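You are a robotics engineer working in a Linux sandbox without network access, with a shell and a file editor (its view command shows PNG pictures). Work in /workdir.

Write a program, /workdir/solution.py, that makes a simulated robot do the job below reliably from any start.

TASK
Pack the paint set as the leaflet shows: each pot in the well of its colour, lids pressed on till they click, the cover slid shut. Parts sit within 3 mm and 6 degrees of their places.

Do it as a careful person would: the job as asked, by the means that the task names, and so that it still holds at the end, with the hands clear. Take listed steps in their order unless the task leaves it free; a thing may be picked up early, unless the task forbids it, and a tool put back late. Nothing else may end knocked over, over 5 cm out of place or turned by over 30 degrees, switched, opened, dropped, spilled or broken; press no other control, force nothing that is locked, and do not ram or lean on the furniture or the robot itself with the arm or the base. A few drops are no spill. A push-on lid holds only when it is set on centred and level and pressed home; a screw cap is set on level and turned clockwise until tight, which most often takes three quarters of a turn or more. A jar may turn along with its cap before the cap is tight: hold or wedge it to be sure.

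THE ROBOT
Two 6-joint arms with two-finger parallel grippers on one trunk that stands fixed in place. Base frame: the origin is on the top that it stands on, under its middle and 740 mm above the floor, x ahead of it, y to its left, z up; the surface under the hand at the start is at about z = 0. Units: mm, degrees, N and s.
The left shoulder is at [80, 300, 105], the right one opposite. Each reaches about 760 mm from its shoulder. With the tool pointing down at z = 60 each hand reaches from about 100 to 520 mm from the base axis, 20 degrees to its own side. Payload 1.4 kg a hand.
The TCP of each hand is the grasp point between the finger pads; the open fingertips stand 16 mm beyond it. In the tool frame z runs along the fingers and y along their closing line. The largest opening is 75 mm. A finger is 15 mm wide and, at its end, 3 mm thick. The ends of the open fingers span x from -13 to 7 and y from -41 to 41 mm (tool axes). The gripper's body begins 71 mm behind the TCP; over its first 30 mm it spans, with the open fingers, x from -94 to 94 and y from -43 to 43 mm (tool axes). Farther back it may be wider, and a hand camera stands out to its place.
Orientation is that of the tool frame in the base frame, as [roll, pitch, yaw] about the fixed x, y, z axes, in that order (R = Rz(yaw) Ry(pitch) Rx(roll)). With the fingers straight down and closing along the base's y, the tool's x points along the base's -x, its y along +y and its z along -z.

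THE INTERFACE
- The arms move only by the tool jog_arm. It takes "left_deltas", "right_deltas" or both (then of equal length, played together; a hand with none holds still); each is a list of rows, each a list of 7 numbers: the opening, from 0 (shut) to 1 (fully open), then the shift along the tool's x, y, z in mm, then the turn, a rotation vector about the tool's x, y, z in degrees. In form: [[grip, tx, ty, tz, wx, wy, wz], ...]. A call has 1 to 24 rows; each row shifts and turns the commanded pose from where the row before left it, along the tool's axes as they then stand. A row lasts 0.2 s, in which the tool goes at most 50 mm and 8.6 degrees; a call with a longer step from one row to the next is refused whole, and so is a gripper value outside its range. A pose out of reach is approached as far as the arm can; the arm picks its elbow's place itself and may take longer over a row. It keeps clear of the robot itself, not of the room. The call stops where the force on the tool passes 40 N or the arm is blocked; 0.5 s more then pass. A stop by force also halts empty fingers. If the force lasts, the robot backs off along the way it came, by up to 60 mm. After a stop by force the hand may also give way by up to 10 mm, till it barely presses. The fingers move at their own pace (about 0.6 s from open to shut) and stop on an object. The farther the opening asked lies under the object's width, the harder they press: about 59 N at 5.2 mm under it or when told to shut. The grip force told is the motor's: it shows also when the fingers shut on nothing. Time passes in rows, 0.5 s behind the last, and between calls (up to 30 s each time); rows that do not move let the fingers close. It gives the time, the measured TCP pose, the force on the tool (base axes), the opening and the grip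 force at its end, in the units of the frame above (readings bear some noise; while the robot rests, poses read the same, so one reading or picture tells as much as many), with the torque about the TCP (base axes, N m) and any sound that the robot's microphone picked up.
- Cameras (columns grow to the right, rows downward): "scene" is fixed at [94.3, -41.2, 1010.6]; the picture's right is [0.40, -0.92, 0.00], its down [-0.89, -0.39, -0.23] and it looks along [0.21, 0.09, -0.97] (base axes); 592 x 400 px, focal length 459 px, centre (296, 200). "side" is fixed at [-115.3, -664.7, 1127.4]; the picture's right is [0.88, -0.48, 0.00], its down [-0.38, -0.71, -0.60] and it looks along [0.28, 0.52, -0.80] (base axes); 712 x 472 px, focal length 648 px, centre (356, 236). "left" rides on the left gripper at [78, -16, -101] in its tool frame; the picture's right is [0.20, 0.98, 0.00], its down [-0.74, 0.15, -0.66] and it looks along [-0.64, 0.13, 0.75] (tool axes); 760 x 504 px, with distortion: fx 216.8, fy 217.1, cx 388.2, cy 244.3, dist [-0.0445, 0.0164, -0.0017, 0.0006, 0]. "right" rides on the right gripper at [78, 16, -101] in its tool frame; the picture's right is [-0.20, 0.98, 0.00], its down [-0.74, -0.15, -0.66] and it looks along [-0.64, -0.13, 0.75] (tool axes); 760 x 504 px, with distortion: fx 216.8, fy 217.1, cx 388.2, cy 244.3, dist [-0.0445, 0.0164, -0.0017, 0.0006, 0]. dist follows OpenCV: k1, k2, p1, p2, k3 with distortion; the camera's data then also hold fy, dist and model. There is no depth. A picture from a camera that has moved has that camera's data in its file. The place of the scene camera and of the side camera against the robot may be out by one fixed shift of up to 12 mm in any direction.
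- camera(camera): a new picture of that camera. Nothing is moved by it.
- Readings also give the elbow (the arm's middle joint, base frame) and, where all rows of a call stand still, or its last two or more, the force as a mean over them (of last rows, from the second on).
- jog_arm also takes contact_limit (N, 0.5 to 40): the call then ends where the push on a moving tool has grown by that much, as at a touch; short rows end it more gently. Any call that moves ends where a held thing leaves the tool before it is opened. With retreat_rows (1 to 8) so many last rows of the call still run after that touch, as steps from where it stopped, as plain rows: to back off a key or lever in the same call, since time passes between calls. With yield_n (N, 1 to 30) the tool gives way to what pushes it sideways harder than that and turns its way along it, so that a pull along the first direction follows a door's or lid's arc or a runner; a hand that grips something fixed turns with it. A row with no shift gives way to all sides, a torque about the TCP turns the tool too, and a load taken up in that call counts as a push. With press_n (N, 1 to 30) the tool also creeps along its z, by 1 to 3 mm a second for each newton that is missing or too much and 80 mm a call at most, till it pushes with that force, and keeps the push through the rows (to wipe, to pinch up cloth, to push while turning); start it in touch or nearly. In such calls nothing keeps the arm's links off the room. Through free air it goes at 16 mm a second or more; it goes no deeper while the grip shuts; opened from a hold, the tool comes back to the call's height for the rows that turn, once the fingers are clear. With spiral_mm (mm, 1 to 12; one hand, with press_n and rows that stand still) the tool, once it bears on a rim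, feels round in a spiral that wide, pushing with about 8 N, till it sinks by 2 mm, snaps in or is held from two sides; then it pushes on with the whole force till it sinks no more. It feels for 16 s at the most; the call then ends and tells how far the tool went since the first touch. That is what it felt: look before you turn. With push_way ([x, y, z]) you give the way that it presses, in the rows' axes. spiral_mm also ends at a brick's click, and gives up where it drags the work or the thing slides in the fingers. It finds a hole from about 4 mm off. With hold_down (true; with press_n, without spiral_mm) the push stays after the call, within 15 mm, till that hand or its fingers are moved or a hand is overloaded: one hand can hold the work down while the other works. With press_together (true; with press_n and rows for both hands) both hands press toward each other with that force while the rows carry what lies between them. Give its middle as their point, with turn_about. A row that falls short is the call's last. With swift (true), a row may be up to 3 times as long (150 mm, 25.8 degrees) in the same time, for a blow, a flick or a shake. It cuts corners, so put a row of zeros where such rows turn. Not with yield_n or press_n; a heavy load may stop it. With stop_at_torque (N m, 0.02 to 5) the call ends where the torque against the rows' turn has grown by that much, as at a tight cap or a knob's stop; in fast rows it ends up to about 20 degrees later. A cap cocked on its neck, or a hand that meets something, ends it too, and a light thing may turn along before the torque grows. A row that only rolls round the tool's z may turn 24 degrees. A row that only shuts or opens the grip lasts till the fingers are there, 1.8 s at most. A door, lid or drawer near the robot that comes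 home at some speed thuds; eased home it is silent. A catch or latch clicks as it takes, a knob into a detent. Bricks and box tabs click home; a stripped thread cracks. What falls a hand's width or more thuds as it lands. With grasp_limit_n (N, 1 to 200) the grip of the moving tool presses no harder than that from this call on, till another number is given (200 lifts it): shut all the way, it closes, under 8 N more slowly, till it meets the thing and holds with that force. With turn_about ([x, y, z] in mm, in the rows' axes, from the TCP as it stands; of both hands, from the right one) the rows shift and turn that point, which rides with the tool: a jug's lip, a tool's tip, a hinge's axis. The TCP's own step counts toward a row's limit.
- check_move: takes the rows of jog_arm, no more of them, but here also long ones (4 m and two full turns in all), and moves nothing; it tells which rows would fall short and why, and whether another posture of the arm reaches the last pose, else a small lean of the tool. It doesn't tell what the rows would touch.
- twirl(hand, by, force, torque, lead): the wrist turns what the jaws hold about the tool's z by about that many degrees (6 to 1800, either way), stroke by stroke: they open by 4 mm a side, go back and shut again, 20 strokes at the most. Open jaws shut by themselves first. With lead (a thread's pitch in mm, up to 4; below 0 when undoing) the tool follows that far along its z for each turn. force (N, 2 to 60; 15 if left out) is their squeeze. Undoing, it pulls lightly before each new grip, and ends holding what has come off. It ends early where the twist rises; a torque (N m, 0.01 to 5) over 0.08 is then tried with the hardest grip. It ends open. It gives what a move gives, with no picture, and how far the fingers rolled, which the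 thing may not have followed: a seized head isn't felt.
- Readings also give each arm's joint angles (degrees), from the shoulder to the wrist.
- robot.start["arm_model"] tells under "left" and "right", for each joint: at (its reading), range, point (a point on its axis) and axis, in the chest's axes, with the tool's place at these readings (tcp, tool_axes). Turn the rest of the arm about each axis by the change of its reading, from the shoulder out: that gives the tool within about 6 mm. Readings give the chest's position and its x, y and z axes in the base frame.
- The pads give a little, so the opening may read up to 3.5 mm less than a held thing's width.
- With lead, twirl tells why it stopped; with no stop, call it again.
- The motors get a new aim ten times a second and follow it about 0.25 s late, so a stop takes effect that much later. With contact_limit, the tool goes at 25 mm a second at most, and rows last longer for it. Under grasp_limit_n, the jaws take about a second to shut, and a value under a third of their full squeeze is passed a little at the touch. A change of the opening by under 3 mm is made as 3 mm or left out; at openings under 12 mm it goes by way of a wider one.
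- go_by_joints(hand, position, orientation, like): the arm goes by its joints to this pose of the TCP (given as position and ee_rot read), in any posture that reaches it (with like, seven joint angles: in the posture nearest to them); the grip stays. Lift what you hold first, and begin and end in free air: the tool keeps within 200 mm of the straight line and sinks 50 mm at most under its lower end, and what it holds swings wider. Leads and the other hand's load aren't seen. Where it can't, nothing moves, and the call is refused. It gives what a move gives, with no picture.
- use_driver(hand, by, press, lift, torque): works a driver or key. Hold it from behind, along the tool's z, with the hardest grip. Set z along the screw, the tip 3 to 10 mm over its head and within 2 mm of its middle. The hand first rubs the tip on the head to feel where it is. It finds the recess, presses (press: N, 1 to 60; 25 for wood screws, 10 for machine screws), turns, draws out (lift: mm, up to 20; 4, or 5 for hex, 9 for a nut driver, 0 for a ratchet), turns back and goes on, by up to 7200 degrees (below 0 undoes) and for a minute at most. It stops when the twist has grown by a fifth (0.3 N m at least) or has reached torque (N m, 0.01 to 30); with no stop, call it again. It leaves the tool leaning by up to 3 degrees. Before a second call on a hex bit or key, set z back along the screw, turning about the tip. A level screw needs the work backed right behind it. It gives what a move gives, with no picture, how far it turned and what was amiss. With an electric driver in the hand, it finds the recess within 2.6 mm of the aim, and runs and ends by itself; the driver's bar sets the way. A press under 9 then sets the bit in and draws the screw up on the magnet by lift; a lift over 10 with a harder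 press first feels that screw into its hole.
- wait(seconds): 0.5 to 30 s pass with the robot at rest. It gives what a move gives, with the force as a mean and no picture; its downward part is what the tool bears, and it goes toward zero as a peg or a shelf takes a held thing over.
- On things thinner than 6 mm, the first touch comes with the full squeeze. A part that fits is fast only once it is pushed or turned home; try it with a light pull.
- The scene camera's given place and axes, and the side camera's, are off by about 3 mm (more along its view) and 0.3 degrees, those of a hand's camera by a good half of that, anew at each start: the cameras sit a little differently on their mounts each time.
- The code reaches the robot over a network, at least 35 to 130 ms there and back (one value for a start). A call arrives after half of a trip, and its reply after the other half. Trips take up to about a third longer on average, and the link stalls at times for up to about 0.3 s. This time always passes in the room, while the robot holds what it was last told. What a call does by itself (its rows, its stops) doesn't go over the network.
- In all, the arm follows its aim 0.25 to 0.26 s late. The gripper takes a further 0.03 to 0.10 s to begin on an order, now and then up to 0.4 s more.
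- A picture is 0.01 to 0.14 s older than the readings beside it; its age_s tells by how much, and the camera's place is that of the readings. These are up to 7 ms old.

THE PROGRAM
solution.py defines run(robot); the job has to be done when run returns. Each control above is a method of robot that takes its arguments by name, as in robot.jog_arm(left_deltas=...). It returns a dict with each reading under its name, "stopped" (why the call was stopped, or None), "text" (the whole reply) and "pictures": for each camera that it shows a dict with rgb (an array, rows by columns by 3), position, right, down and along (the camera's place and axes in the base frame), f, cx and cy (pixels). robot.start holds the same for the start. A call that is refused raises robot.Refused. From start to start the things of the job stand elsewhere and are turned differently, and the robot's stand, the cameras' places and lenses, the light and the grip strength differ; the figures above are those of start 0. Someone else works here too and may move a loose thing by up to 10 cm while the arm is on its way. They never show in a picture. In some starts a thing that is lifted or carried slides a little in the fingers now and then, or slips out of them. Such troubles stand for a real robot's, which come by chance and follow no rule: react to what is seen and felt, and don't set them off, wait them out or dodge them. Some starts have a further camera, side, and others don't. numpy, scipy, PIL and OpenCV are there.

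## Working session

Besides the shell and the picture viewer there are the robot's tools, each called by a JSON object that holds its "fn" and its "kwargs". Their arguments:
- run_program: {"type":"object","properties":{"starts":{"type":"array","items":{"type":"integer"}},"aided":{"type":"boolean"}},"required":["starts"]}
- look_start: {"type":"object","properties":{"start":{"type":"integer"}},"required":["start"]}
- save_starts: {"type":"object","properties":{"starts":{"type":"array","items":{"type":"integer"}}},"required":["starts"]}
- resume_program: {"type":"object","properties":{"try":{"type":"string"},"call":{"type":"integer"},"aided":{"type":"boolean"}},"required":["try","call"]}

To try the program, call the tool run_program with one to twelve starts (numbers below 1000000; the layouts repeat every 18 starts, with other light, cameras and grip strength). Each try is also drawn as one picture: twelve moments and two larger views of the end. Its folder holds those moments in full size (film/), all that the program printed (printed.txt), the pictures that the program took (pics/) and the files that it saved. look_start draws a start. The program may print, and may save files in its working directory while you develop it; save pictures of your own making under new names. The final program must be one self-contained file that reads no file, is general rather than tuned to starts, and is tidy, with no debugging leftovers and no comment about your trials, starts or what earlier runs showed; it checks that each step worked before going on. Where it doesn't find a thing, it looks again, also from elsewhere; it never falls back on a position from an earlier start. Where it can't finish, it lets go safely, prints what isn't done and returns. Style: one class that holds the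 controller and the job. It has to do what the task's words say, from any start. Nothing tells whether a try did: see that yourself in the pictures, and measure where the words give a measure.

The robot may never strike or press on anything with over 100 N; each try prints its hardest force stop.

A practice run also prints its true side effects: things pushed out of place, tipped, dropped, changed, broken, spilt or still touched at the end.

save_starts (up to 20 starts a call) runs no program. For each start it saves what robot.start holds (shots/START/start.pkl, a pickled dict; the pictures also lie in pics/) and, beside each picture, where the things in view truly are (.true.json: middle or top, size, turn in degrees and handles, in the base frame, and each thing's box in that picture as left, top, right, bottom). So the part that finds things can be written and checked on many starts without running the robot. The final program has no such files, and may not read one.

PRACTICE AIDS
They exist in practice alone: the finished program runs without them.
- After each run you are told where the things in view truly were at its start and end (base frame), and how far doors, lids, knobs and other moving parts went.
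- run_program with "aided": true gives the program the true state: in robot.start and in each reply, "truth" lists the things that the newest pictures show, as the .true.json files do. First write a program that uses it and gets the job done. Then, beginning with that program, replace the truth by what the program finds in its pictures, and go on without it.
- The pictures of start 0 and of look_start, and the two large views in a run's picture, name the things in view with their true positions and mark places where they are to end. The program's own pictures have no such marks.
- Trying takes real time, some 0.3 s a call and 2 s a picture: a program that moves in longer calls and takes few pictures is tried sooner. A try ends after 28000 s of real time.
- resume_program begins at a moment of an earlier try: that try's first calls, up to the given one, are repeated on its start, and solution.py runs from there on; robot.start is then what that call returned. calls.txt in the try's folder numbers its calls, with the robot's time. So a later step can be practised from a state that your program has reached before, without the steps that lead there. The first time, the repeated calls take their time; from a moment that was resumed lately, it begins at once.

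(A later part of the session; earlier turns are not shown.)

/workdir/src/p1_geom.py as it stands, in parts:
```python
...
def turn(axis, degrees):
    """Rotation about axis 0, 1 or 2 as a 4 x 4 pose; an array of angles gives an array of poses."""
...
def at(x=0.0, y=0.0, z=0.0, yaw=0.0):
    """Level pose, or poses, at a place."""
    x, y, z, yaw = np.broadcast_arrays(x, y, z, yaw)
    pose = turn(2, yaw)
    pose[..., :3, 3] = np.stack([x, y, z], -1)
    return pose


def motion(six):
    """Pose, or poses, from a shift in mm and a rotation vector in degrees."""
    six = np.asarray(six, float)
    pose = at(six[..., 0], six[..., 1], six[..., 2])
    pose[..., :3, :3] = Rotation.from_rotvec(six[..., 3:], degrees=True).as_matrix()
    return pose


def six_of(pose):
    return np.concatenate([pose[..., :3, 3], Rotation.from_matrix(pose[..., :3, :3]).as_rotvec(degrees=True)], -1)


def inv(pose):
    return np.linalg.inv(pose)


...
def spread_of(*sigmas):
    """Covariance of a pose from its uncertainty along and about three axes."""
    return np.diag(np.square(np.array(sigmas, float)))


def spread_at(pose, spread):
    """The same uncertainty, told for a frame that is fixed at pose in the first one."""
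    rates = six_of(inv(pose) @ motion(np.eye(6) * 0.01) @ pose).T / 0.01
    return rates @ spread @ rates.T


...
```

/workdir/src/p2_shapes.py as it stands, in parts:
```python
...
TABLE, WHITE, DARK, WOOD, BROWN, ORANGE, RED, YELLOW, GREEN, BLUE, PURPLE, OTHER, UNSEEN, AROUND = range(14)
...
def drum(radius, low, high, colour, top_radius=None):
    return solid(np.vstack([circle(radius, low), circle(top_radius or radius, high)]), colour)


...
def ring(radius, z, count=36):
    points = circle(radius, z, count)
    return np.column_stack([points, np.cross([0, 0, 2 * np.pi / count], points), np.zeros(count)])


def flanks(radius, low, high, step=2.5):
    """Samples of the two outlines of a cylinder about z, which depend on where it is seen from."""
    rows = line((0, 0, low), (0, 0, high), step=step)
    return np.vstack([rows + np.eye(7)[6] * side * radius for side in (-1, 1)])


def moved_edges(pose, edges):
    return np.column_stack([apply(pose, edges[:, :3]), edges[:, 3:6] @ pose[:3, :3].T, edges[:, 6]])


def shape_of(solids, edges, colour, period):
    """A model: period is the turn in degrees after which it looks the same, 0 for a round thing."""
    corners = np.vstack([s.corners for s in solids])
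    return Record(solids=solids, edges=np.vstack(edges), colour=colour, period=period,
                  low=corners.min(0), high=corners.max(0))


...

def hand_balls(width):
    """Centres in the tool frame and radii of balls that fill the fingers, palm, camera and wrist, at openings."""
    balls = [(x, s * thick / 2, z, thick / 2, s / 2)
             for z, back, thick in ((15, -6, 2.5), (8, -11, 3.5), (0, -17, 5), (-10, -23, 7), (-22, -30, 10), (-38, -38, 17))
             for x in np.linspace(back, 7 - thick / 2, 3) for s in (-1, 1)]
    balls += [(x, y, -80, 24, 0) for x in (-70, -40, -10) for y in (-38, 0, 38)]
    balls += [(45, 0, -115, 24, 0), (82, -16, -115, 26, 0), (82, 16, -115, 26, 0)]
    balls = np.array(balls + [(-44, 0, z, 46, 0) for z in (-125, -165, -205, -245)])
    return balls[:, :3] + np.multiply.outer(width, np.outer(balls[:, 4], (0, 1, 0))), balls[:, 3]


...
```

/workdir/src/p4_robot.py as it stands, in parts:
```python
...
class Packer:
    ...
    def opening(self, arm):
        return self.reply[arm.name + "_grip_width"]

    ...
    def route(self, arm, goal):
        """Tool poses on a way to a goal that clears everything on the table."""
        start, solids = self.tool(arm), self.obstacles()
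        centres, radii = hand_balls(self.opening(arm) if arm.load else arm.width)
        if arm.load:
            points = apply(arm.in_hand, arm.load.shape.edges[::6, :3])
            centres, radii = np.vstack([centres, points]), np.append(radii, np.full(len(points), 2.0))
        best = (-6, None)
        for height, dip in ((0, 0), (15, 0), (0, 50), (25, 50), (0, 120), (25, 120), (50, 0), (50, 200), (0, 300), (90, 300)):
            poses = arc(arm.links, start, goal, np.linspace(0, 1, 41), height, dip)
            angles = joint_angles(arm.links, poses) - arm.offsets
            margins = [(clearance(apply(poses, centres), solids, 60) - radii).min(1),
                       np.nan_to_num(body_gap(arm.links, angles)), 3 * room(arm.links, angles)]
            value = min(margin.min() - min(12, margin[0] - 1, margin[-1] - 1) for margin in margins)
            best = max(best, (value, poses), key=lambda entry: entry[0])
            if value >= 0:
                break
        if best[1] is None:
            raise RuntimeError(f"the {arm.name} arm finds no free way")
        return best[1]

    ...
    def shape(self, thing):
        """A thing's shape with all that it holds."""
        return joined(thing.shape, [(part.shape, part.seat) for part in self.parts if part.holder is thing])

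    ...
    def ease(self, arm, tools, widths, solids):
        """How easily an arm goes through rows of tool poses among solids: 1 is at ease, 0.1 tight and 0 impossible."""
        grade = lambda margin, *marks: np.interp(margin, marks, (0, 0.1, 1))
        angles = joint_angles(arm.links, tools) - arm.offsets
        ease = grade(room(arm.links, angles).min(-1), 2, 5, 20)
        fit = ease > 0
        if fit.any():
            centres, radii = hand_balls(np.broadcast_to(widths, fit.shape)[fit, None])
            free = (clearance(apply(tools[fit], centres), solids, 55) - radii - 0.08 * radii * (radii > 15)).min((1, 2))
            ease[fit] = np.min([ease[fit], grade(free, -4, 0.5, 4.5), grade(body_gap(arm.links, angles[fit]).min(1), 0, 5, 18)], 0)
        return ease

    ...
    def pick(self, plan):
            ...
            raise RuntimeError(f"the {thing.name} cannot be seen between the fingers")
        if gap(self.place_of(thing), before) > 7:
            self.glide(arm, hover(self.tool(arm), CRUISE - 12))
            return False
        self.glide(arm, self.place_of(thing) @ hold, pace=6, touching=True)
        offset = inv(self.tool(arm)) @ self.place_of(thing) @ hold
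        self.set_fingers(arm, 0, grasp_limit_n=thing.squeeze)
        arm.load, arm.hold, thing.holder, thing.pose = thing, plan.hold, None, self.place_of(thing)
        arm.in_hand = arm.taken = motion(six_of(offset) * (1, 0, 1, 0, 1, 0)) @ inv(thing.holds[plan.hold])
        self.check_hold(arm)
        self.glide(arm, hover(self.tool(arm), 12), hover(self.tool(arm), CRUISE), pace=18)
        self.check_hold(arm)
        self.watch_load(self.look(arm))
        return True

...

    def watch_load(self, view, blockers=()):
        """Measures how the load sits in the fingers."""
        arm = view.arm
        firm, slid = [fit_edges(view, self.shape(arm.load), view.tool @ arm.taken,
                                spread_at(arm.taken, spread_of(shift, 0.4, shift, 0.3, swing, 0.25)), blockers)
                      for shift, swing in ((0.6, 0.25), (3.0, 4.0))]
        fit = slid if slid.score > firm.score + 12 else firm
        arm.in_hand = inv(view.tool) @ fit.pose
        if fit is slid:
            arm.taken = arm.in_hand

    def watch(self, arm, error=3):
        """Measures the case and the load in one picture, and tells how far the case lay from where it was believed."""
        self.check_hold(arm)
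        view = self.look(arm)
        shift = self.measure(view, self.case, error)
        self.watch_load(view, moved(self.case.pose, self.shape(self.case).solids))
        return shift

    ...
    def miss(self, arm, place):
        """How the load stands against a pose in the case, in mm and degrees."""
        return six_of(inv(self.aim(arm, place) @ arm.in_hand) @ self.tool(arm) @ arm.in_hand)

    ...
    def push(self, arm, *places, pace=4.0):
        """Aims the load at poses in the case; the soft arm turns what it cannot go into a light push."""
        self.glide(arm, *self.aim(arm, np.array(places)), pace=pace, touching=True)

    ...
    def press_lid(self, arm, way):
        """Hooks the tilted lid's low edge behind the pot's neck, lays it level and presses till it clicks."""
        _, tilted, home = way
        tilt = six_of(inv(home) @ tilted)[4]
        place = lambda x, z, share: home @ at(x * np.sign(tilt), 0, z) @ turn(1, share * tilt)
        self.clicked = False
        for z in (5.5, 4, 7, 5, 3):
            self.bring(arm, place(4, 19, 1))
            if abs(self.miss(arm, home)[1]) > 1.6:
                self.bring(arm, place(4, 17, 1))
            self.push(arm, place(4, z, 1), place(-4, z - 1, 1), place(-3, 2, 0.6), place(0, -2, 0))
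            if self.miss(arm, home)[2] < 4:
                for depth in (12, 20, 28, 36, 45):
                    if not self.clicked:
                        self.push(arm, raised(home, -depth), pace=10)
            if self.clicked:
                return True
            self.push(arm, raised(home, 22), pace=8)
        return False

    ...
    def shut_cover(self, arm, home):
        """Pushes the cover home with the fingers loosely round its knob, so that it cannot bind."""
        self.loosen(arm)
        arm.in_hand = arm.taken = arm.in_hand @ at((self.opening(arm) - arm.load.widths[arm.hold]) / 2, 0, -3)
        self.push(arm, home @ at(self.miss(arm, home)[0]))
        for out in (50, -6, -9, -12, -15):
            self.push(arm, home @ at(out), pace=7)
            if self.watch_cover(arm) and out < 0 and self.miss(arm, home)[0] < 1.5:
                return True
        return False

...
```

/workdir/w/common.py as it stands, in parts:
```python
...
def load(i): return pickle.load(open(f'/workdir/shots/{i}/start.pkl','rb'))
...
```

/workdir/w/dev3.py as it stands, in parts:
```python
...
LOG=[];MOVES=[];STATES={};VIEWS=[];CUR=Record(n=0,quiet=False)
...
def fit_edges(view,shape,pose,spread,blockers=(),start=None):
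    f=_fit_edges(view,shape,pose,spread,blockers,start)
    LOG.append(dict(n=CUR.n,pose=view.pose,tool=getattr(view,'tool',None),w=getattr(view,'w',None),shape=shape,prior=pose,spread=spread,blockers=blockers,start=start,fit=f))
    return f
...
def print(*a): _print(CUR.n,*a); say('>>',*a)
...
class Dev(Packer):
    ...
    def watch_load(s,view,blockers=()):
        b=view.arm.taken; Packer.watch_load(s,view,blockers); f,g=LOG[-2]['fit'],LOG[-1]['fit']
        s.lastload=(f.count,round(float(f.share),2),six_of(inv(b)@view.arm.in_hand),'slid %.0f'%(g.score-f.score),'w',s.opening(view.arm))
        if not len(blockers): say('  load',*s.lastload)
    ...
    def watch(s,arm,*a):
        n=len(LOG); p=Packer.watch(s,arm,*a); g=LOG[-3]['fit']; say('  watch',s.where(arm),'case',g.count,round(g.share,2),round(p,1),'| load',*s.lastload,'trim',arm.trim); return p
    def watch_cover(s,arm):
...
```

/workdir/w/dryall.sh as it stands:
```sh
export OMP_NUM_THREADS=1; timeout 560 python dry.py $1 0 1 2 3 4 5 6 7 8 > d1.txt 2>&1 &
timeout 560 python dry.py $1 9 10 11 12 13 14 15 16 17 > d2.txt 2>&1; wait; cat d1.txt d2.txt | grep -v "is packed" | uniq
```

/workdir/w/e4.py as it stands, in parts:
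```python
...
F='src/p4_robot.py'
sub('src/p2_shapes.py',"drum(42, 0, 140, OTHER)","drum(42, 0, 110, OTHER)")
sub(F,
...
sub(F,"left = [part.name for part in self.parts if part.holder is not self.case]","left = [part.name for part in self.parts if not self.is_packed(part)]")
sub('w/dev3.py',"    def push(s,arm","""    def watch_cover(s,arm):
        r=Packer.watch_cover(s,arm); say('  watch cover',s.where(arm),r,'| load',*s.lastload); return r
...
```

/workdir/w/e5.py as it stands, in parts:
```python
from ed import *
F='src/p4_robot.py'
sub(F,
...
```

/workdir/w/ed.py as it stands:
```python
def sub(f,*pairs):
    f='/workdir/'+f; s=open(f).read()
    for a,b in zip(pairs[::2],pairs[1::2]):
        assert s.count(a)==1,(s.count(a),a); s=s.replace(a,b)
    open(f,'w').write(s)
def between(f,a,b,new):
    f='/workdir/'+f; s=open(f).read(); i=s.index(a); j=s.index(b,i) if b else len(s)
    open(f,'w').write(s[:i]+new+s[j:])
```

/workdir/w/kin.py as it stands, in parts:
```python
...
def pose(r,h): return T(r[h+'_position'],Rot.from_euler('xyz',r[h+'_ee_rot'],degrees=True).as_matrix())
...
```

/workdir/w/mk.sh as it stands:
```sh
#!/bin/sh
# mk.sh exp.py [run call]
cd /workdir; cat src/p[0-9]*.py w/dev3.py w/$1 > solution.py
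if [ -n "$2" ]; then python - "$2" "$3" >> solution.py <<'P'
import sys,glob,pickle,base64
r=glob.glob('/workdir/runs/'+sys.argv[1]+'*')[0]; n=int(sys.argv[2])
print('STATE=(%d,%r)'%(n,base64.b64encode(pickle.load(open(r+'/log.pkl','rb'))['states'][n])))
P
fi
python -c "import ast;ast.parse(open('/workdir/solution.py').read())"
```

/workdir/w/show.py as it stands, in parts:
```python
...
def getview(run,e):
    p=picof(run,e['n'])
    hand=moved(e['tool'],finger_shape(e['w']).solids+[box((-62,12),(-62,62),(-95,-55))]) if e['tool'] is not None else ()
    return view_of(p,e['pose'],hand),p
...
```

View /workdir/w/m.png

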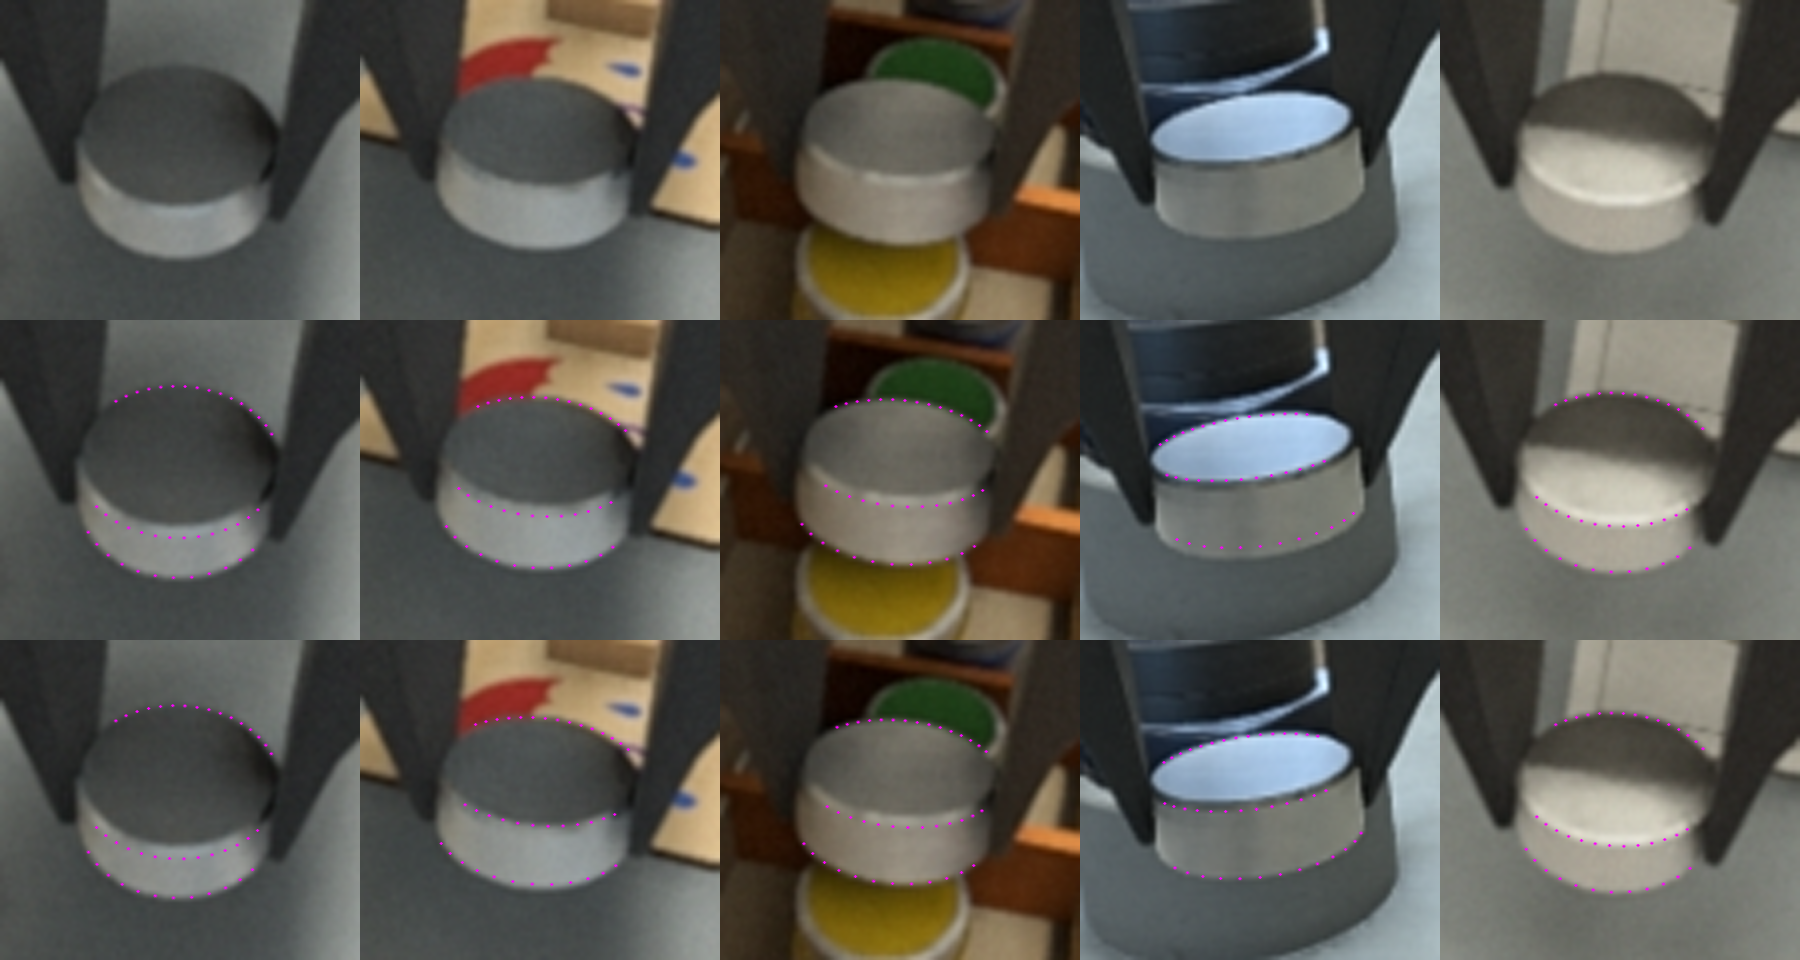

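```bash
cd /workdir/w; grep -l "slid 72" ../runs/028*/dev.txt; grep -h -B6 -A8 "slid 72" ../runs/028*/dev.txt | cut -c1-200; cat > lidfit.py <<'P'
from show import *
import collections
def lid(r,z,two=False):
    e=[ring(16.05, 0), ring(r, z, 48), flanks(16, 1, 9)]
    return shape_of([drum(16, 0, 10, WHITE)], e, WHITE, 0)
models={'old':lid(16.05,10),'a':lid(15.7,10.7),'b':lid(15.85,10.4)}
R=collections.defaultdict(list); Z=collections.defaultdict(list)
for run in sorted(glob.glob('/workdir/runs/028*')):
    L=pickle.load(open(run+'/log.pkl','rb'))['log']
    by=collections.defaultdict(list)
    for e in L:
        if e['shape'].colour==WHITE and e['shape'].high[2]<12 and e['tool'] is not None: by[e['n']].append(e)
    for n,es in by.items():
        v,p=getview(run,es[0])
        d=inv(es[0]['tool'])@es[0]['prior']
        held=len(es)==2 and es[0]['start'] is None and es[1]['start'] is None and np.linalg.norm(d[:3,3])<25 and es[0]['w']<35
        for k,m in models.items():
            if held:
                f,g=[fit_edges(v,m,e['prior'],e['spread'],e['blockers']) for e in es]
                R[k].append([*six_of(inv(es[0]['prior'])@f.pose)[[0,2]],f.share,g.score-f.score,*six_of(inv(es[0]['prior'])@g.pose)[[0,2,4]],g.share,f.score])
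            else:
                e=es[-1]; f=fit_edges(v,m,e['prior'],e['spread'],e['blockers'],e['start']); Z[k].append([f.pose[2,3],f.share,f.score])
np.set_printoptions(suppress=True,precision=2,linewidth=200)
for k in models:
    a=np.array(R[k]); z=np.array(Z[k]); z=z[np.isfinite(z).all(1)]; print(k,len(a),'mean',a.mean(0),'sd',a.std(0),'gain pct',np.percentile(a[:,3],[50,90,97,100]),'| table',len(z),np.median(z,0),z.std(0))
P
python lidfit.py
```

```text
../runs/028_start83/dev.txt
319   !! jog_arm None snap []
319   push [-0.8 -0.7 -1.2 -0.8 -0.  -0.1] F [1.1, 0.6, 16.7]
322 # mark cover
322 == cover right lean 6 hold 0 val 0.95 from [ 155 -464    0  177] goal None case [ 311 -126    0  -91]
325   spot cover OK 284 0.83 [-0.2 -1.6  1.6  0.9 -0.9  0. ] z 1.6
327   spot cover OK 271 0.9 [-1.   0.1 -0.1  0.2 -0.2  0.3] z 1.5
331   load 246 0.24 [ -0.4   5.6 -12.3  14.3   0.    0.1] slid 72 w 14.2
333   watch [170.    4.9  35.4   1.5   1.5  -0.5] case 980 0.83 3.1 | load 248 0.52 [ 0.   0.1 11.1  0.7  1.   0. ] slid 60 w 13.1 trim [-0.5 -1.9  3. ]
335   watch [167.8  -2.7  16.2  -4.7  -0.3  -0.3] case 856 0.86 0.7 | load 246 0.97 [ 0.2 -0.   0.  -0.   0.2  0. ] slid -0 w 13.1 trim [-1.2 -2.   2.7]
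336   push [168.    1.7   1.8  -0.2  -0.7  -0.2] F [3.5, -0.2, 1.5]
337   watch [168.    0.9   1.7  -0.3  -0.7  -0.3] case 775 0.84 0.6 | load 240 0.97 [ 0.3 -0.   0.  -0.   0.1 -0. ] slid 0 w 13.1 trim [-1.2 -2.   2.7]
338   push [122.3  -0.7   1.6   0.1  -0.4  -0.3] F [-3.0, -2.3, -0.4]
339   watch cover [123.2  -0.4   1.4   0.   -0.8  -0.2] True | load 211 0.96 [ 0.1 -0.  -0.1 -0.1 -0.  -0. ] slid 0 w 13.1
342   push [129.5  -0.1   0.1  -0.1  -0.1  -0.3] F [-0.6, 0.9, -0.7]
343   push [52.3  0.3  2.2  0.1 -0.5 -0.1] F [-2.5, -2.3, -0.2]
old 186 mean [ 0.05  0.72  0.9   2.77 -0.76  1.32  0.5   0.9  73.08] sd [ 0.71  0.78  0.09  3.21  1.51  1.35  1.25  0.09 11.96] gain pct [ 1.91  6.27  9.08 20.28] | table 109 [ -0.11   0.91 134.23] [ 2.77  0.14 29.53]
a 186 mean [ 0.35  0.2   0.82 10.56  0.07  0.46  0.15  0.92 67.96] sd [ 0.7   0.81  0.12  5.95  2.32  1.72  2.82  0.06 10.7 ] gain pct [10.5  17.02 22.93 32.7 ] | table 109 [  0.89   0.84 121.99] [ 2.66  0.13 26.72]
b 186 mean [ 0.3   0.35  0.89  5.3   0.07  0.58 -0.02  0.92 72.75] sd [ 0.68  0.78  0.1   4.5   2.01  1.54  2.12  0.07 11.87] gain pct [ 4.13 11.72 15.88 23.72] | table 109 [  0.33   0.89 128.26] [ 2.69  0.14 28.21]
```

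```bash
cd /workdir/w; python - <<'P'
s=open('lidfit.py').read()
s=s.replace("models={'old':lid(16.05,10),'a':lid(15.7,10.7),'b':lid(15.85,10.4)}","""def lid2(a,b,n=24): return shape_of([drum(16, 0, 10, WHITE)], [ring(16.05,0),ring(*a,n),moved_edges(turn(2,180/n),ring(*b,n)),flanks(16,1,9)], WHITE, 0)
models={'two':lid2((16.05,10),(15,11)),'two2':lid2((16.05,10),(15.3,10.9)),'two3':lid2((16.05,9.8),(15.5,10.8))}""")
open('lidfit2.py','w').write(s)
P
python lidfit2.py
```

```text
two 186 mean [ 0.1   0.7   0.89  3.11 -0.5   1.17  0.47  0.9  73.18] sd [0.68 0.82 0.08 4.31 1.16 1.17 0.87 0.07 9.8 ] gain pct [ 2.53  7.65 12.35 26.35] | table 108 [  0.28   0.77 115.91] [ 2.72  0.13 22.11]
two2 186 mean [ 0.17  0.59  0.84  3.82 -0.73  1.25  0.88  0.88 69.06] sd [0.69 0.78 0.07 3.99 1.2  1.17 1.16 0.07 9.3 ] gain pct [ 3.04  8.68 13.61 28.16] | table 108 [  0.27   0.77 119.85] [ 2.72  0.13 22.43]
two3 186 mean [ 0.12  0.65  0.77  4.32 -0.97  1.36  0.76  0.82 64.57] sd [0.7  0.74 0.07 3.72 1.63 1.29 1.97 0.07 9.28] gain pct [ 3.69  8.5  12.24 22.47] | table 108 [  0.29   0.8  123.96] [ 2.75  0.13 23.59]
```

```bash
cd /workdir/w; cat ed.py; cat > e6.py <<'P'
from ed import *
f='src/p4_robot.py'
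between(f,'    def watch_load(','    def watch(self','''    def watch_load(self, view, blockers=()):
        """Measures how the load sits in the fingers: as it was taken, unless it clearly has slid or slides anew."""
        arm, fits = view.arm, []
        for seat, shift, swing, doubt in ((arm.taken, 0.6, 0.25, 0), (arm.slid, 0.6, 0.25, 8), (arm.slid, 3, 4, 21), (arm.slid, 6, 12, 30)):
            spread = spread_at(seat, spread_of(shift, 0.4, shift, 0.3, swing, 0.25))
            fit = fit_edges(view, self.shape(arm.load), view.tool @ seat, spread, blockers)
            fits.append((fit.score - doubt, inv(view.tool) @ fit.pose, shift > 1))
        _, arm.in_hand, anew = max(fits, key=lambda entry: entry[0])
        if anew:
            arm.slid = arm.in_hand

''')
sub(f,'arm.in_hand = arm.taken = motion(','arm.in_hand = arm.taken = arm.slid = motion(',
'arm.in_hand = arm.taken = arm.in_hand @ at((','arm.in_hand = arm.taken = arm.slid = arm.in_hand @ at((',
'''        for z in (5.5, 4, 7, 5, 3):
''','''        for lift in (1.5, 3, 0):
''',
'''            self.push(arm, place(4, z, 1), place(-4, z - 1, 1), place(-3, 2, 0.6), place(0, -2, 0))
            if self.miss(arm, home)[2] < 4:
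''','''            self.push(arm, place(4, 3, 1))
            z = self.miss(arm, home)[2]
            self.push(arm, place(4, z + lift, 1), place(-5, z + lift - 1, 1), place(-3, z - 4, 0.6), place(0, z - 8, 0))
            if self.miss(arm, home)[2] < np.clip(z - 1, 3.5, 6.5):
''')
sub('src/p2_shapes.py','(82, -16, -115, 26, 0), (82, 16, -115, 26, 0)','(82, -16, -115, 33, 0), (82, 16, -115, 33, 0)')
sub('w/dev3.py',"""f,g=LOG[-2]['fit'],LOG[-1]['fit']
        s.lastload=(f.count,round(float(f.share),2),six_of(inv(b)@view.arm.in_hand),'slid %.0f'%(g.score-f.score),""","""F=[l['fit'] for l in LOG[-4:]]; k=int(np.argmax([f.score-d for f,d in zip(F,(0,8,21,30))])); f=F[k]
        s.lastload=(f.count,round(float(f.share),2),six_of(inv(b)@view.arm.in_hand),'SLID'*(k>0)+'k%d %s'%(k,np.array([g.score-F[0].score for g in F[1:]]).round()),""","g=LOG[-3]['fit']","g=LOG[-5]['fit']")
P
python e6.py && sh dryall.sh 0
```

```text
def sub(f,*pairs):
    f='/workdir/'+f; s=open(f).read()
    for a,b in zip(pairs[::2],pairs[1::2]):
        assert s.count(a)==1,(s.count(a),a); s=s.replace(a,b)
    open(f,'w').write(s)
def between(f,a,b,new):
    f='/workdir/'+f; s=open(f).read(); i=s.index(a); j=s.index(b,i) if b else len(s)
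    open(f,'w').write(s[:i]+new+s[j:])
0 CALl15 div:L6/0.98 div:L6/0.98 div:L6/0.97 div:L12/0.94 pot:L24/0.57 pot:L12/0.96 pot:L30/0.81 pot:L18/0.92 bru:L12/0.54 lid:L12/0.96 lid:L0/0.50 lid:L18/0.91 lid:L12/0.96 CALr15 cov:R6/0.83->(305,-120,-15) cov:R24/0.83 | calls 324 6s
1 CALr14 div:R30/0.76 div:R24/0.81 div:R18/0.86 div:R12/0.91 pot:R18/0.38 pot:R30/0.65 pot:R24/0.62 pot:R24/0.55 bru:R6b/0.87 lid:R18/0.80 lid:R-16/0.37 lid:R18/0.91 lid:R18/0.91 cov:R12/0.88 | calls 289 5s
lid of the red pot: the lid of the red pot cannot be brought over its place
2 CALr15 cas:R18e/0.64->(335,-50,165) CALl15 div:L12/0.95 div:L24/0.84 div:L18/0.88 div:L12/0.92 pot:R18/0.64 pot:R24/0.74 pot:R18/0.92 pot:R12/0.96 bru:R12b/0.64 lid:L24/0.40 lid:R18/0.76 lid:R24/0.80 lid:R6/0.98 lid:R12/0.95 cov:R12b/0.91 | calls 355 11s
3 CALl15 cas:L18/0.80->(360,25,-59) div:L12/0.96 div:L12/0.96 div:L18/0.90 div:L24/0.84 pot:L18/0.91 CALr15 pot:R24/0.62 pot:L18/0.82 pot:L18/0.82 bru:L0/0.35 lid:L24/0.84 lid:R24/0.78 lid:R24/0.86 lid:R24/0.84 cov:R18/0.77 | calls 335 8s
4 CALl15 div:L18/0.91 div:L18/0.91 div:L12/0.95 div:L12/0.94 CALr15 pot:R30/0.82 pot:R24/0.74 pot:R18/0.91 pot:R12/0.97 bru:L-24b/0.26->(305,125,29) bru:L6b/0.39 lid:L30/0.65 lid:R18/0.79 lid:R12/0.96 lid:R12/0.96 cov:R30b/0.34 | calls 336 7s
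5 CALr15 CALl15 lid:L12/0.94->(445,125,-30) cas:L38c/0.64->(385,-25,-90) div:L18/0.90 div:L12/0.92 div:L18/0.88 div:L24/0.83 pot:R30/0.71 pot:R24/0.86 pot:R18/0.91 pot:R18/0.92 bru:R6b/0.64 lid:L18/0.81 lid:L18/0.91 lid:R-8/0.50 lid:R12/0.96 cov:R18/0.85 | calls 348 13s
6 CALr14 div:R12/0.92 div:R6/0.94 div:R6/0.94 div:R6/0.95 pot:R24/0.86 pot:R12/0.87 pot:R12/0.87 pot:R18/0.92 bru:R0/0.88 lid:R6/0.79 lid:R6/0.98 lid:R38c/0.03 lid:R6/0.98 cov:R12/0.89 | calls 289 5s
7 CALr14 div:R6/0.94 div:R6/0.94 div:R6/0.95 div:R6/0.96 pot:R18/0.85 pot:R12/0.96 pot:R12/0.92 pot:R18/0.92 bru:R0/0.72 lid:R12/0.96 lid:R6/0.98 lid:R12/0.96 lid:R12/0.96 cov:R18/0.90 | calls 291 5s
8 CALr15 CALl15 div:L12/0.95 div:L12/0.94 div:L12/0.93 div:L18/0.88 pot:L18/0.91 pot:R12/0.87 pot:R18/0.91 pot:R12/0.90 bru:R0b/0.36 lid:R12/0.96 lid:R-16/0.35->(165,-155,165) lid:R6/0.96 lid:R6/0.98 lid:R6/0.98 cov:R12/0.93 | calls 328 7s
9 CALr15 CALl15 div:L12b/0.95 div:L12/0.94 div:L18/0.88 div:L30/0.78 pot:L18/0.91 pot:R12/0.87 pot:R12/0.96 pot:R12/0.97 bru:L12/0.58 lid:R12/0.87 lid:R6/0.90 lid:R12/0.96 lid:R6/0.97 cov:R6/0.93 | calls 319 6s
10 CALr15 CALl15 div:L18/0.90 div:L12/0.94 div:L18/0.88 div:L24/0.83 pot:R24/0.78 pot:R18/0.88 pot:R12/0.96 pot:R12/0.97 bru:R6b/0.78 lid:R-8/0.49->(270,-155,-45) lid:R18/0.91 lid:R30/0.79 lid:R12/0.93 lid:R6/0.97 cov:R18/0.90 | calls 326 7s
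11 CALr15 div:R30/0.76 div:R24/0.81 div:R18/0.86 div:R12/0.91 pot:R18/0.62 pot:R18/0.92 pot:R12/0.97 pot:R12/0.96 bru:R6/0.79->(410,-260,90) bru:R0b/0.80 lid:R12/0.96 lid:R0/0.67 lid:R6/0.98 lid:R12/0.96 cov:R6/0.95 | calls 309 6s
12 CALl15 div:L6/0.98 div:L6/0.98 div:L6/0.97 div:L12/0.94 CALr15 pot:R30/0.81 pot:L6/0.50 pot:L12/0.95 pot:L18/0.91 bru:L12/0.60 lid:L0/0.75 lid:R18/0.80 lid:R18/0.91 lid:R12/0.97 cov:R24/0.84 | calls 318 5s
13 CALl15 div:L6/0.98 div:L12/0.96 div:L6/0.97 div:L6/0.96 pot:L24/0.87 pot:L12/0.96 CALr15 pot:R24/0.83 pot:L12/0.86 bru:L38b/0.64->(340,-15,-165) bru:L12b/0.64 lid:L12/0.92 lid:L12/0.97 lid:L18/0.70 lid:R18/0.82 cov:R0/0.72->(340,-120,-105) cov:R30b/0.77 | calls 349 5s
14 CALr14 div:R12/0.91 div:R12/0.91 div:R6/0.93 div:R6/0.94 pot:R24/0.87 pot:R12/0.96 pot:R0/0.34 pot:R12/0.78 bru:R0b/0.88 lid:R-24/0.15 [gap 4 room 11] [gap 4 room 23] [gap 2 room 8] lid:R12/0.83 lid:R6/0.98 lid:R6/0.98 cov:R24/0.81 | calls 288 7s
15 CALl15 div:L12/0.96 div:L18/0.91 div:L12/0.95 div:L6/0.96 pot:L24/0.86 pot:L30/0.79 pot:L24/0.86 pot:L12/0.96 CALr15 bru:R6b/0.64->(235,-50,165) bru:L6b/0.63 lid:L18/0.87 lid:L30/0.81 lid:R18/0.82 lid:R18/0.91 cov:R18b/0.53 | calls 335 6s
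16 CALr15 CALl15 div:L12b/0.95 div:L12/0.94 div:L12/0.93 div:L18/0.88 pot:L12/0.97 pot:R12/0.84 pot:R18/0.91 pot:R6/0.55 bru:L12/0.58 lid:R12/0.85 lid:R12/0.96 lid:R6/0.98 lid:R6/0.98 cov:R12/0.94 | calls 321 6s
17 CALr14 cas:R12d/0.87->(335,-400,-165) div:R6/0.94 div:R6/0.94 div:R6/0.95 div:R6/0.96 pot:R24/0.86 pot:R12/0.96 pot:R38/0.58 pot:R12/0.92 bru:R6/0.82->(165,-505,-135) bru:R0b/0.82 lid:R12c/0.32 lid:R12/0.96 lid:R6/0.98 lid:R12/0.95 cov:R18/0.89 | calls 316 8s
```

```bash
cd /workdir/w; export OMP_NUM_THREADS=1; sed -i 's/-115, 33, 0/-115, 26, 0/g' ../src/p2_shapes.py; python dry.py 0 2 6 14 17 | uniq; python - <<'P'
import json,glob
for i in (2,6,14):
    f=sorted(glob.glob(f'/workdir/shots/{i}/pics/*scene.true.json'))[0]
    print(i,[(t['name'][-5:],*map(int,t['centre'][:2]),int(t['yaw'])) for t in (lambda d: d if isinstance(d,list) else d.get('things',d))(json.load(open(f))) if 'divider' not in t['name']])
P
```

```text
The paint set is packed.
2 CALr15 cas:R18e/0.64->(335,-50,165) CALl15 div:L12/0.95 div:L24/0.84 div:L18/0.88 div:L12/0.92 pot:R24/0.75 pot:R30/0.77 pot:R18/0.92 pot:R12/0.96 bru:R12b/0.64 lid:R24/0.81 lid:R24/0.82 lid:R6/0.98 lid:R12/0.95 cov:R12b/0.91 | calls 331 10s
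The paint set is packed.
6 CALr14 div:R12/0.92 div:R6/0.94 div:R6/0.94 div:R6/0.95 pot:R24/0.86 pot:R12/0.87 pot:R12/0.87 pot:R18/0.92 bru:R0/0.88 lid:R6/0.79 lid:R6/0.98 lid:R38c/0.03 lid:R6/0.98 cov:R12/0.89 | calls 288 5s
The paint set is packed.
14 CALr14 div:R12/0.91 div:R12/0.91 div:R6/0.93 div:R6/0.94 pot:R24/0.87 pot:R12/0.96 pot:R0/0.34 pot:R12/0.78 bru:R0b/0.88 lid:R-24/0.15 [gap 4 room 11] [gap 4 room 23] [gap 2 room 8] lid:R6/0.83 lid:R6/0.98 lid:R6/0.98 cov:R24/0.81 | calls 288 6s
The paint set is packed.
17 CALr14 cas:R12d/0.87->(335,-400,-165) div:R6/0.94 div:R6/0.94 div:R6/0.95 div:R6/0.96 pot:R24/0.86 pot:R12/0.96 pot:R38/0.58 pot:R12/0.92 bru:R6/0.82->(165,-505,-135) bru:R0b/0.82 lid:R12c/0.32 lid:R12/0.96 lid:R6/0.98 lid:R12/0.95 cov:R18/0.92 | calls 316 7s
2 [(' case', 321, -56, 92), ('t pot', 207, -370, -120), ('t pot', 481, -31, 176), ('t pot', 472, -117, -125), ('t pot', 300, -259, 61), ('brush', 171, -170, -44), ('cover', 385, -420, 124), ('t lid', 433, 80, -133), ('t lid', 98, -26, -99), ('t lid', 438, -261, -15), ('t lid', 439, -178, -164), ('plate', 325, 405, -90)]
6 [(' case', 288, -302, -91), ('t pot', 479, -265, -109), ('t pot', 147, -170, -117), ('t pot', 404, -336, 164), ('t pot', 473, -417, 148), ('brush', 245, -469, -3), ('cover', 265, -677, -13), ('t lid', 131, -420, -77), ('t lid', 415, -223, 128), ('t lid', 558, -533, 134), ('t lid', 311, -541, 79), (' base', 300, 335, -90)]
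14 [(' case', 296, -247, -89), ('t pot', 123, -526, 76), ('t pot', 424, -176, -169), ('t pot', 131, -401, 7), ('t pot', 245, -391, 179), ('brush', 118, -127, -112), ('cover', 386, -612, -77), ('t lid', 141, -306, 113), ('t lid', 132, -184, -63), ('t lid', 329, -436, -47), ('t lid', 409, -268, 24), ('plate', 325, 205, -90)]
```

```bash
cd /workdir/w; cat > e7.py <<'P'
from ed import *
sub('src/p2_shapes.py','def hand_balls(width):','def hand_balls(links, width):',
'''    balls += [(45, 0, -115, 24, 0), (82, -16, -115, 26, 0), (82, 16, -115, 26, 0)]
''','''    camera = ((45, 0, -115, 24), (82, 16, -115, 27), (100, 2, -96, 13), (98, 32, -96, 13))
    balls += [(x, -np.sign(links.base[1]) * y, z, radius, 0) for x, y, z, radius in camera]
''')
sub('src/p4_robot.py','hand_balls(self.opening(arm) if','hand_balls(arm.links, self.opening(arm) if','hand_balls(np.broadcast_to(','hand_balls(arm.links, np.broadcast_to(')
P
python e7.py && sh dryall.sh 0
```

```text
0 CALl15 div:L6/0.98 div:L6/0.98 div:L6/0.97 div:L12/0.94 pot:L24/0.57 pot:L12/0.96 pot:L30/0.81 pot:L18/0.92 bru:L12/0.54 lid:L12/0.96 lid:L0/0.67 lid:L18/0.91 lid:L12/0.96 CALr15 cov:R6/0.83->(305,-120,-15) cov:R24/0.83 | calls 324 6s
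1 CALr14 div:R30/0.76 div:R24/0.81 div:R18/0.86 div:R12/0.91 pot:R18/0.62 pot:R30/0.65 pot:R24/0.62 pot:R24/0.65 bru:R6b/0.87 lid:R24/0.85 lid:R0/0.52 lid:R18/0.91 lid:R18/0.91 cov:R12/0.88 | calls 291 5s
2 CALr15 cas:R18e/0.64->(335,-50,165) CALl15 div:L12/0.95 div:L24/0.84 div:L18/0.88 div:L12/0.92 pot:R24/0.75 pot:R24/0.74 pot:R18/0.92 pot:R12/0.96 bru:R12b/0.64 lid:R30/0.79 lid:R24/0.82 lid:R6/0.98 lid:R12/0.95 cov:R12b/0.91 | calls 331 12s
3 CALl15 cas:L18/0.80->(360,25,-59) div:L12/0.96 div:L12/0.96 div:L18/0.90 div:L24/0.84 pot:L18/0.91 CALr15 pot:R24/0.62 pot:L18/0.82 pot:L18/0.82 bru:L0/0.35 lid:L24/0.84 lid:L30/0.80 lid:L24/0.86 lid:R24/0.75 cov:R18/0.77 | calls 338 9s
4 CALl15 div:L18/0.91 div:L18/0.91 div:L12/0.95 div:L12/0.94 CALr15 pot:R30/0.82 pot:R24/0.84 pot:R18/0.91 pot:R12/0.97 bru:L-24b/0.26->(305,125,29) bru:L6b/0.39 lid:L24/0.67 lid:L30/0.81 lid:L18/0.91 lid:L18/0.91 cov:R30b/0.30 | calls 334 7s
5 CALr15 CALl15 lid:L12/0.94->(445,125,-30) cas:L38c/0.64->(385,-25,-90) div:L18/0.90 div:L12/0.92 div:L18/0.88 div:L24/0.83 pot:R30/0.71 pot:R24/0.86 pot:R18/0.91 pot:R18/0.92 bru:R6b/0.64 lid:R24/0.84 lid:L18/0.82 lid:R-8/0.51 lid:R12/0.96 cov:R18/0.85 | calls 349 14s
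6 CALr14 div:R12/0.92 div:R6/0.94 div:R6/0.94 div:R6/0.95 pot:R24/0.86 pot:R12/0.88 pot:R12/0.87 pot:R18/0.92 bru:R0/0.88 lid:R6/0.79 lid:R6/0.98 lid:R38c/0.03 lid:R6/0.98 cov:R12/0.89 | calls 289 5s
7 CALr14 div:R6/0.94 div:R6/0.94 div:R6/0.95 div:R6/0.96 pot:R18/0.85 pot:R12/0.96 pot:R12/0.92 pot:R18/0.92 bru:R0/0.72 lid:R12/0.96 lid:R6/0.98 lid:R12/0.96 lid:R12/0.96 cov:R18/0.90 | calls 291 5s
8 CALr15 CALl15 div:L12/0.95 div:L12/0.94 div:L12/0.93 div:L18/0.88 pot:L18/0.91 pot:R12/0.87 pot:R18/0.91 pot:R12/0.94 bru:R0b/0.36 lid:R12/0.96 lid:R0/0.36 lid:R6/0.98 lid:R6/0.98 cov:R12/0.93 | calls 312 6s
9 CALr15 CALl15 div:L12b/0.95 div:L12/0.94 div:L18/0.88 div:L30/0.78 pot:L18/0.91 pot:R12/0.87 pot:R12/0.96 pot:R12/0.97 bru:L12/0.58 lid:R12/0.87 lid:R6/0.95 lid:R12/0.96 lid:R6/0.97 cov:R6/0.93 | calls 319 6s
10 CALr15 CALl15 div:L18/0.90 div:L12/0.94 div:L18/0.88 div:L24/0.83 pot:R24/0.78 pot:R18/0.88 pot:R12/0.96 pot:R12/0.97 bru:R6b/0.78 lid:R12b/0.25 lid:R30/0.79 lid:R12/0.93 lid:R6/0.97 cov:R18/0.90 | calls 311 6s
11 CALr15 div:R30/0.76 div:R24/0.81 div:R18/0.86 div:R12/0.91 pot:R18/0.71 pot:R18/0.92 pot:R12/0.97 pot:R12/0.96 bru:R6/0.79->(410,-260,90) bru:R0b/0.80 lid:R12/0.96 lid:R6/0.81 lid:R6/0.98 lid:R12/0.96 cov:R6/0.95 | calls 310 7s
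12 CALl15 div:L6/0.98 div:L6/0.98 div:L6/0.97 div:L12/0.94 CALr15 pot:R30/0.81 pot:L6/0.64 pot:L12/0.95 pot:L18/0.91 bru:L12/0.60 lid:L24/0.81 lid:L24/0.86 lid:L12/0.96 lid:L18/0.91 cov:R24/0.76 | calls 319 6s
13 CALl15 div:L6/0.98 div:L12/0.96 div:L6/0.97 div:L6/0.96 pot:L24/0.87 pot:L12/0.96 CALr15 pot:R24/0.83 pot:L12/0.86 bru:L38b/0.64->(340,-15,-165) bru:L12b/0.64 lid:L12/0.94 lid:L12/0.97 lid:L24/0.83 lid:R18/0.82 cov:R6/0.77->(340,-120,-105) cov:R30b/0.77 | calls 349 6s
14 CALr14 div:R12/0.91 div:R12/0.91 div:R6/0.93 div:R6/0.94 pot:R24/0.87 pot:R12/0.96 pot:R0/0.34 pot:R12/0.78 bru:R0b/0.88 lid:R-24/0.15 [gap 4 room 11] [gap 4 room 23] [gap 2 room 8] lid:R6/0.91 lid:R6/0.98 lid:R6/0.98 cov:R24/0.81 | calls 289 6s
15 CALl15 div:L12/0.96 div:L18/0.91 div:L12/0.95 div:L6/0.96 pot:L24/0.86 pot:L30/0.80 pot:L24/0.86 pot:L12/0.96 CALr15 bru:R6b/0.64->(235,-50,165) bru:L6b/0.63 lid:L18/0.89 lid:L30/0.81 lid:R18/0.82 lid:R18/0.91 cov:R18b/0.53 | calls 335 6s
16 CALr15 CALl15 div:L12b/0.95 div:L12/0.94 div:L12/0.93 div:L18/0.88 pot:L12/0.97 pot:R12/0.84 pot:R18/0.91 pot:R6/0.70 bru:L12/0.58 lid:R12/0.85 lid:R12/0.96 lid:R6/0.98 lid:R6/0.98 cov:R12/0.94 | calls 321 6s
17 CALr14 cas:R12d/0.87->(335,-400,-165) div:R6/0.94 div:R6/0.94 div:R6/0.95 div:R6/0.96 pot:R24/0.86 pot:R12/0.96 pot:R38/0.58 pot:R12/0.92 bru:R6/0.82->(165,-505,-135) bru:R0b/0.82 lid:R12c/0.32 lid:R12/0.96 lid:R6/0.98 lid:R12/0.95 cov:R18/0.92 | calls 316 8s
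```

```bash
cd /workdir; sh w/mk.sh none.py
```

```text
(no output)
```

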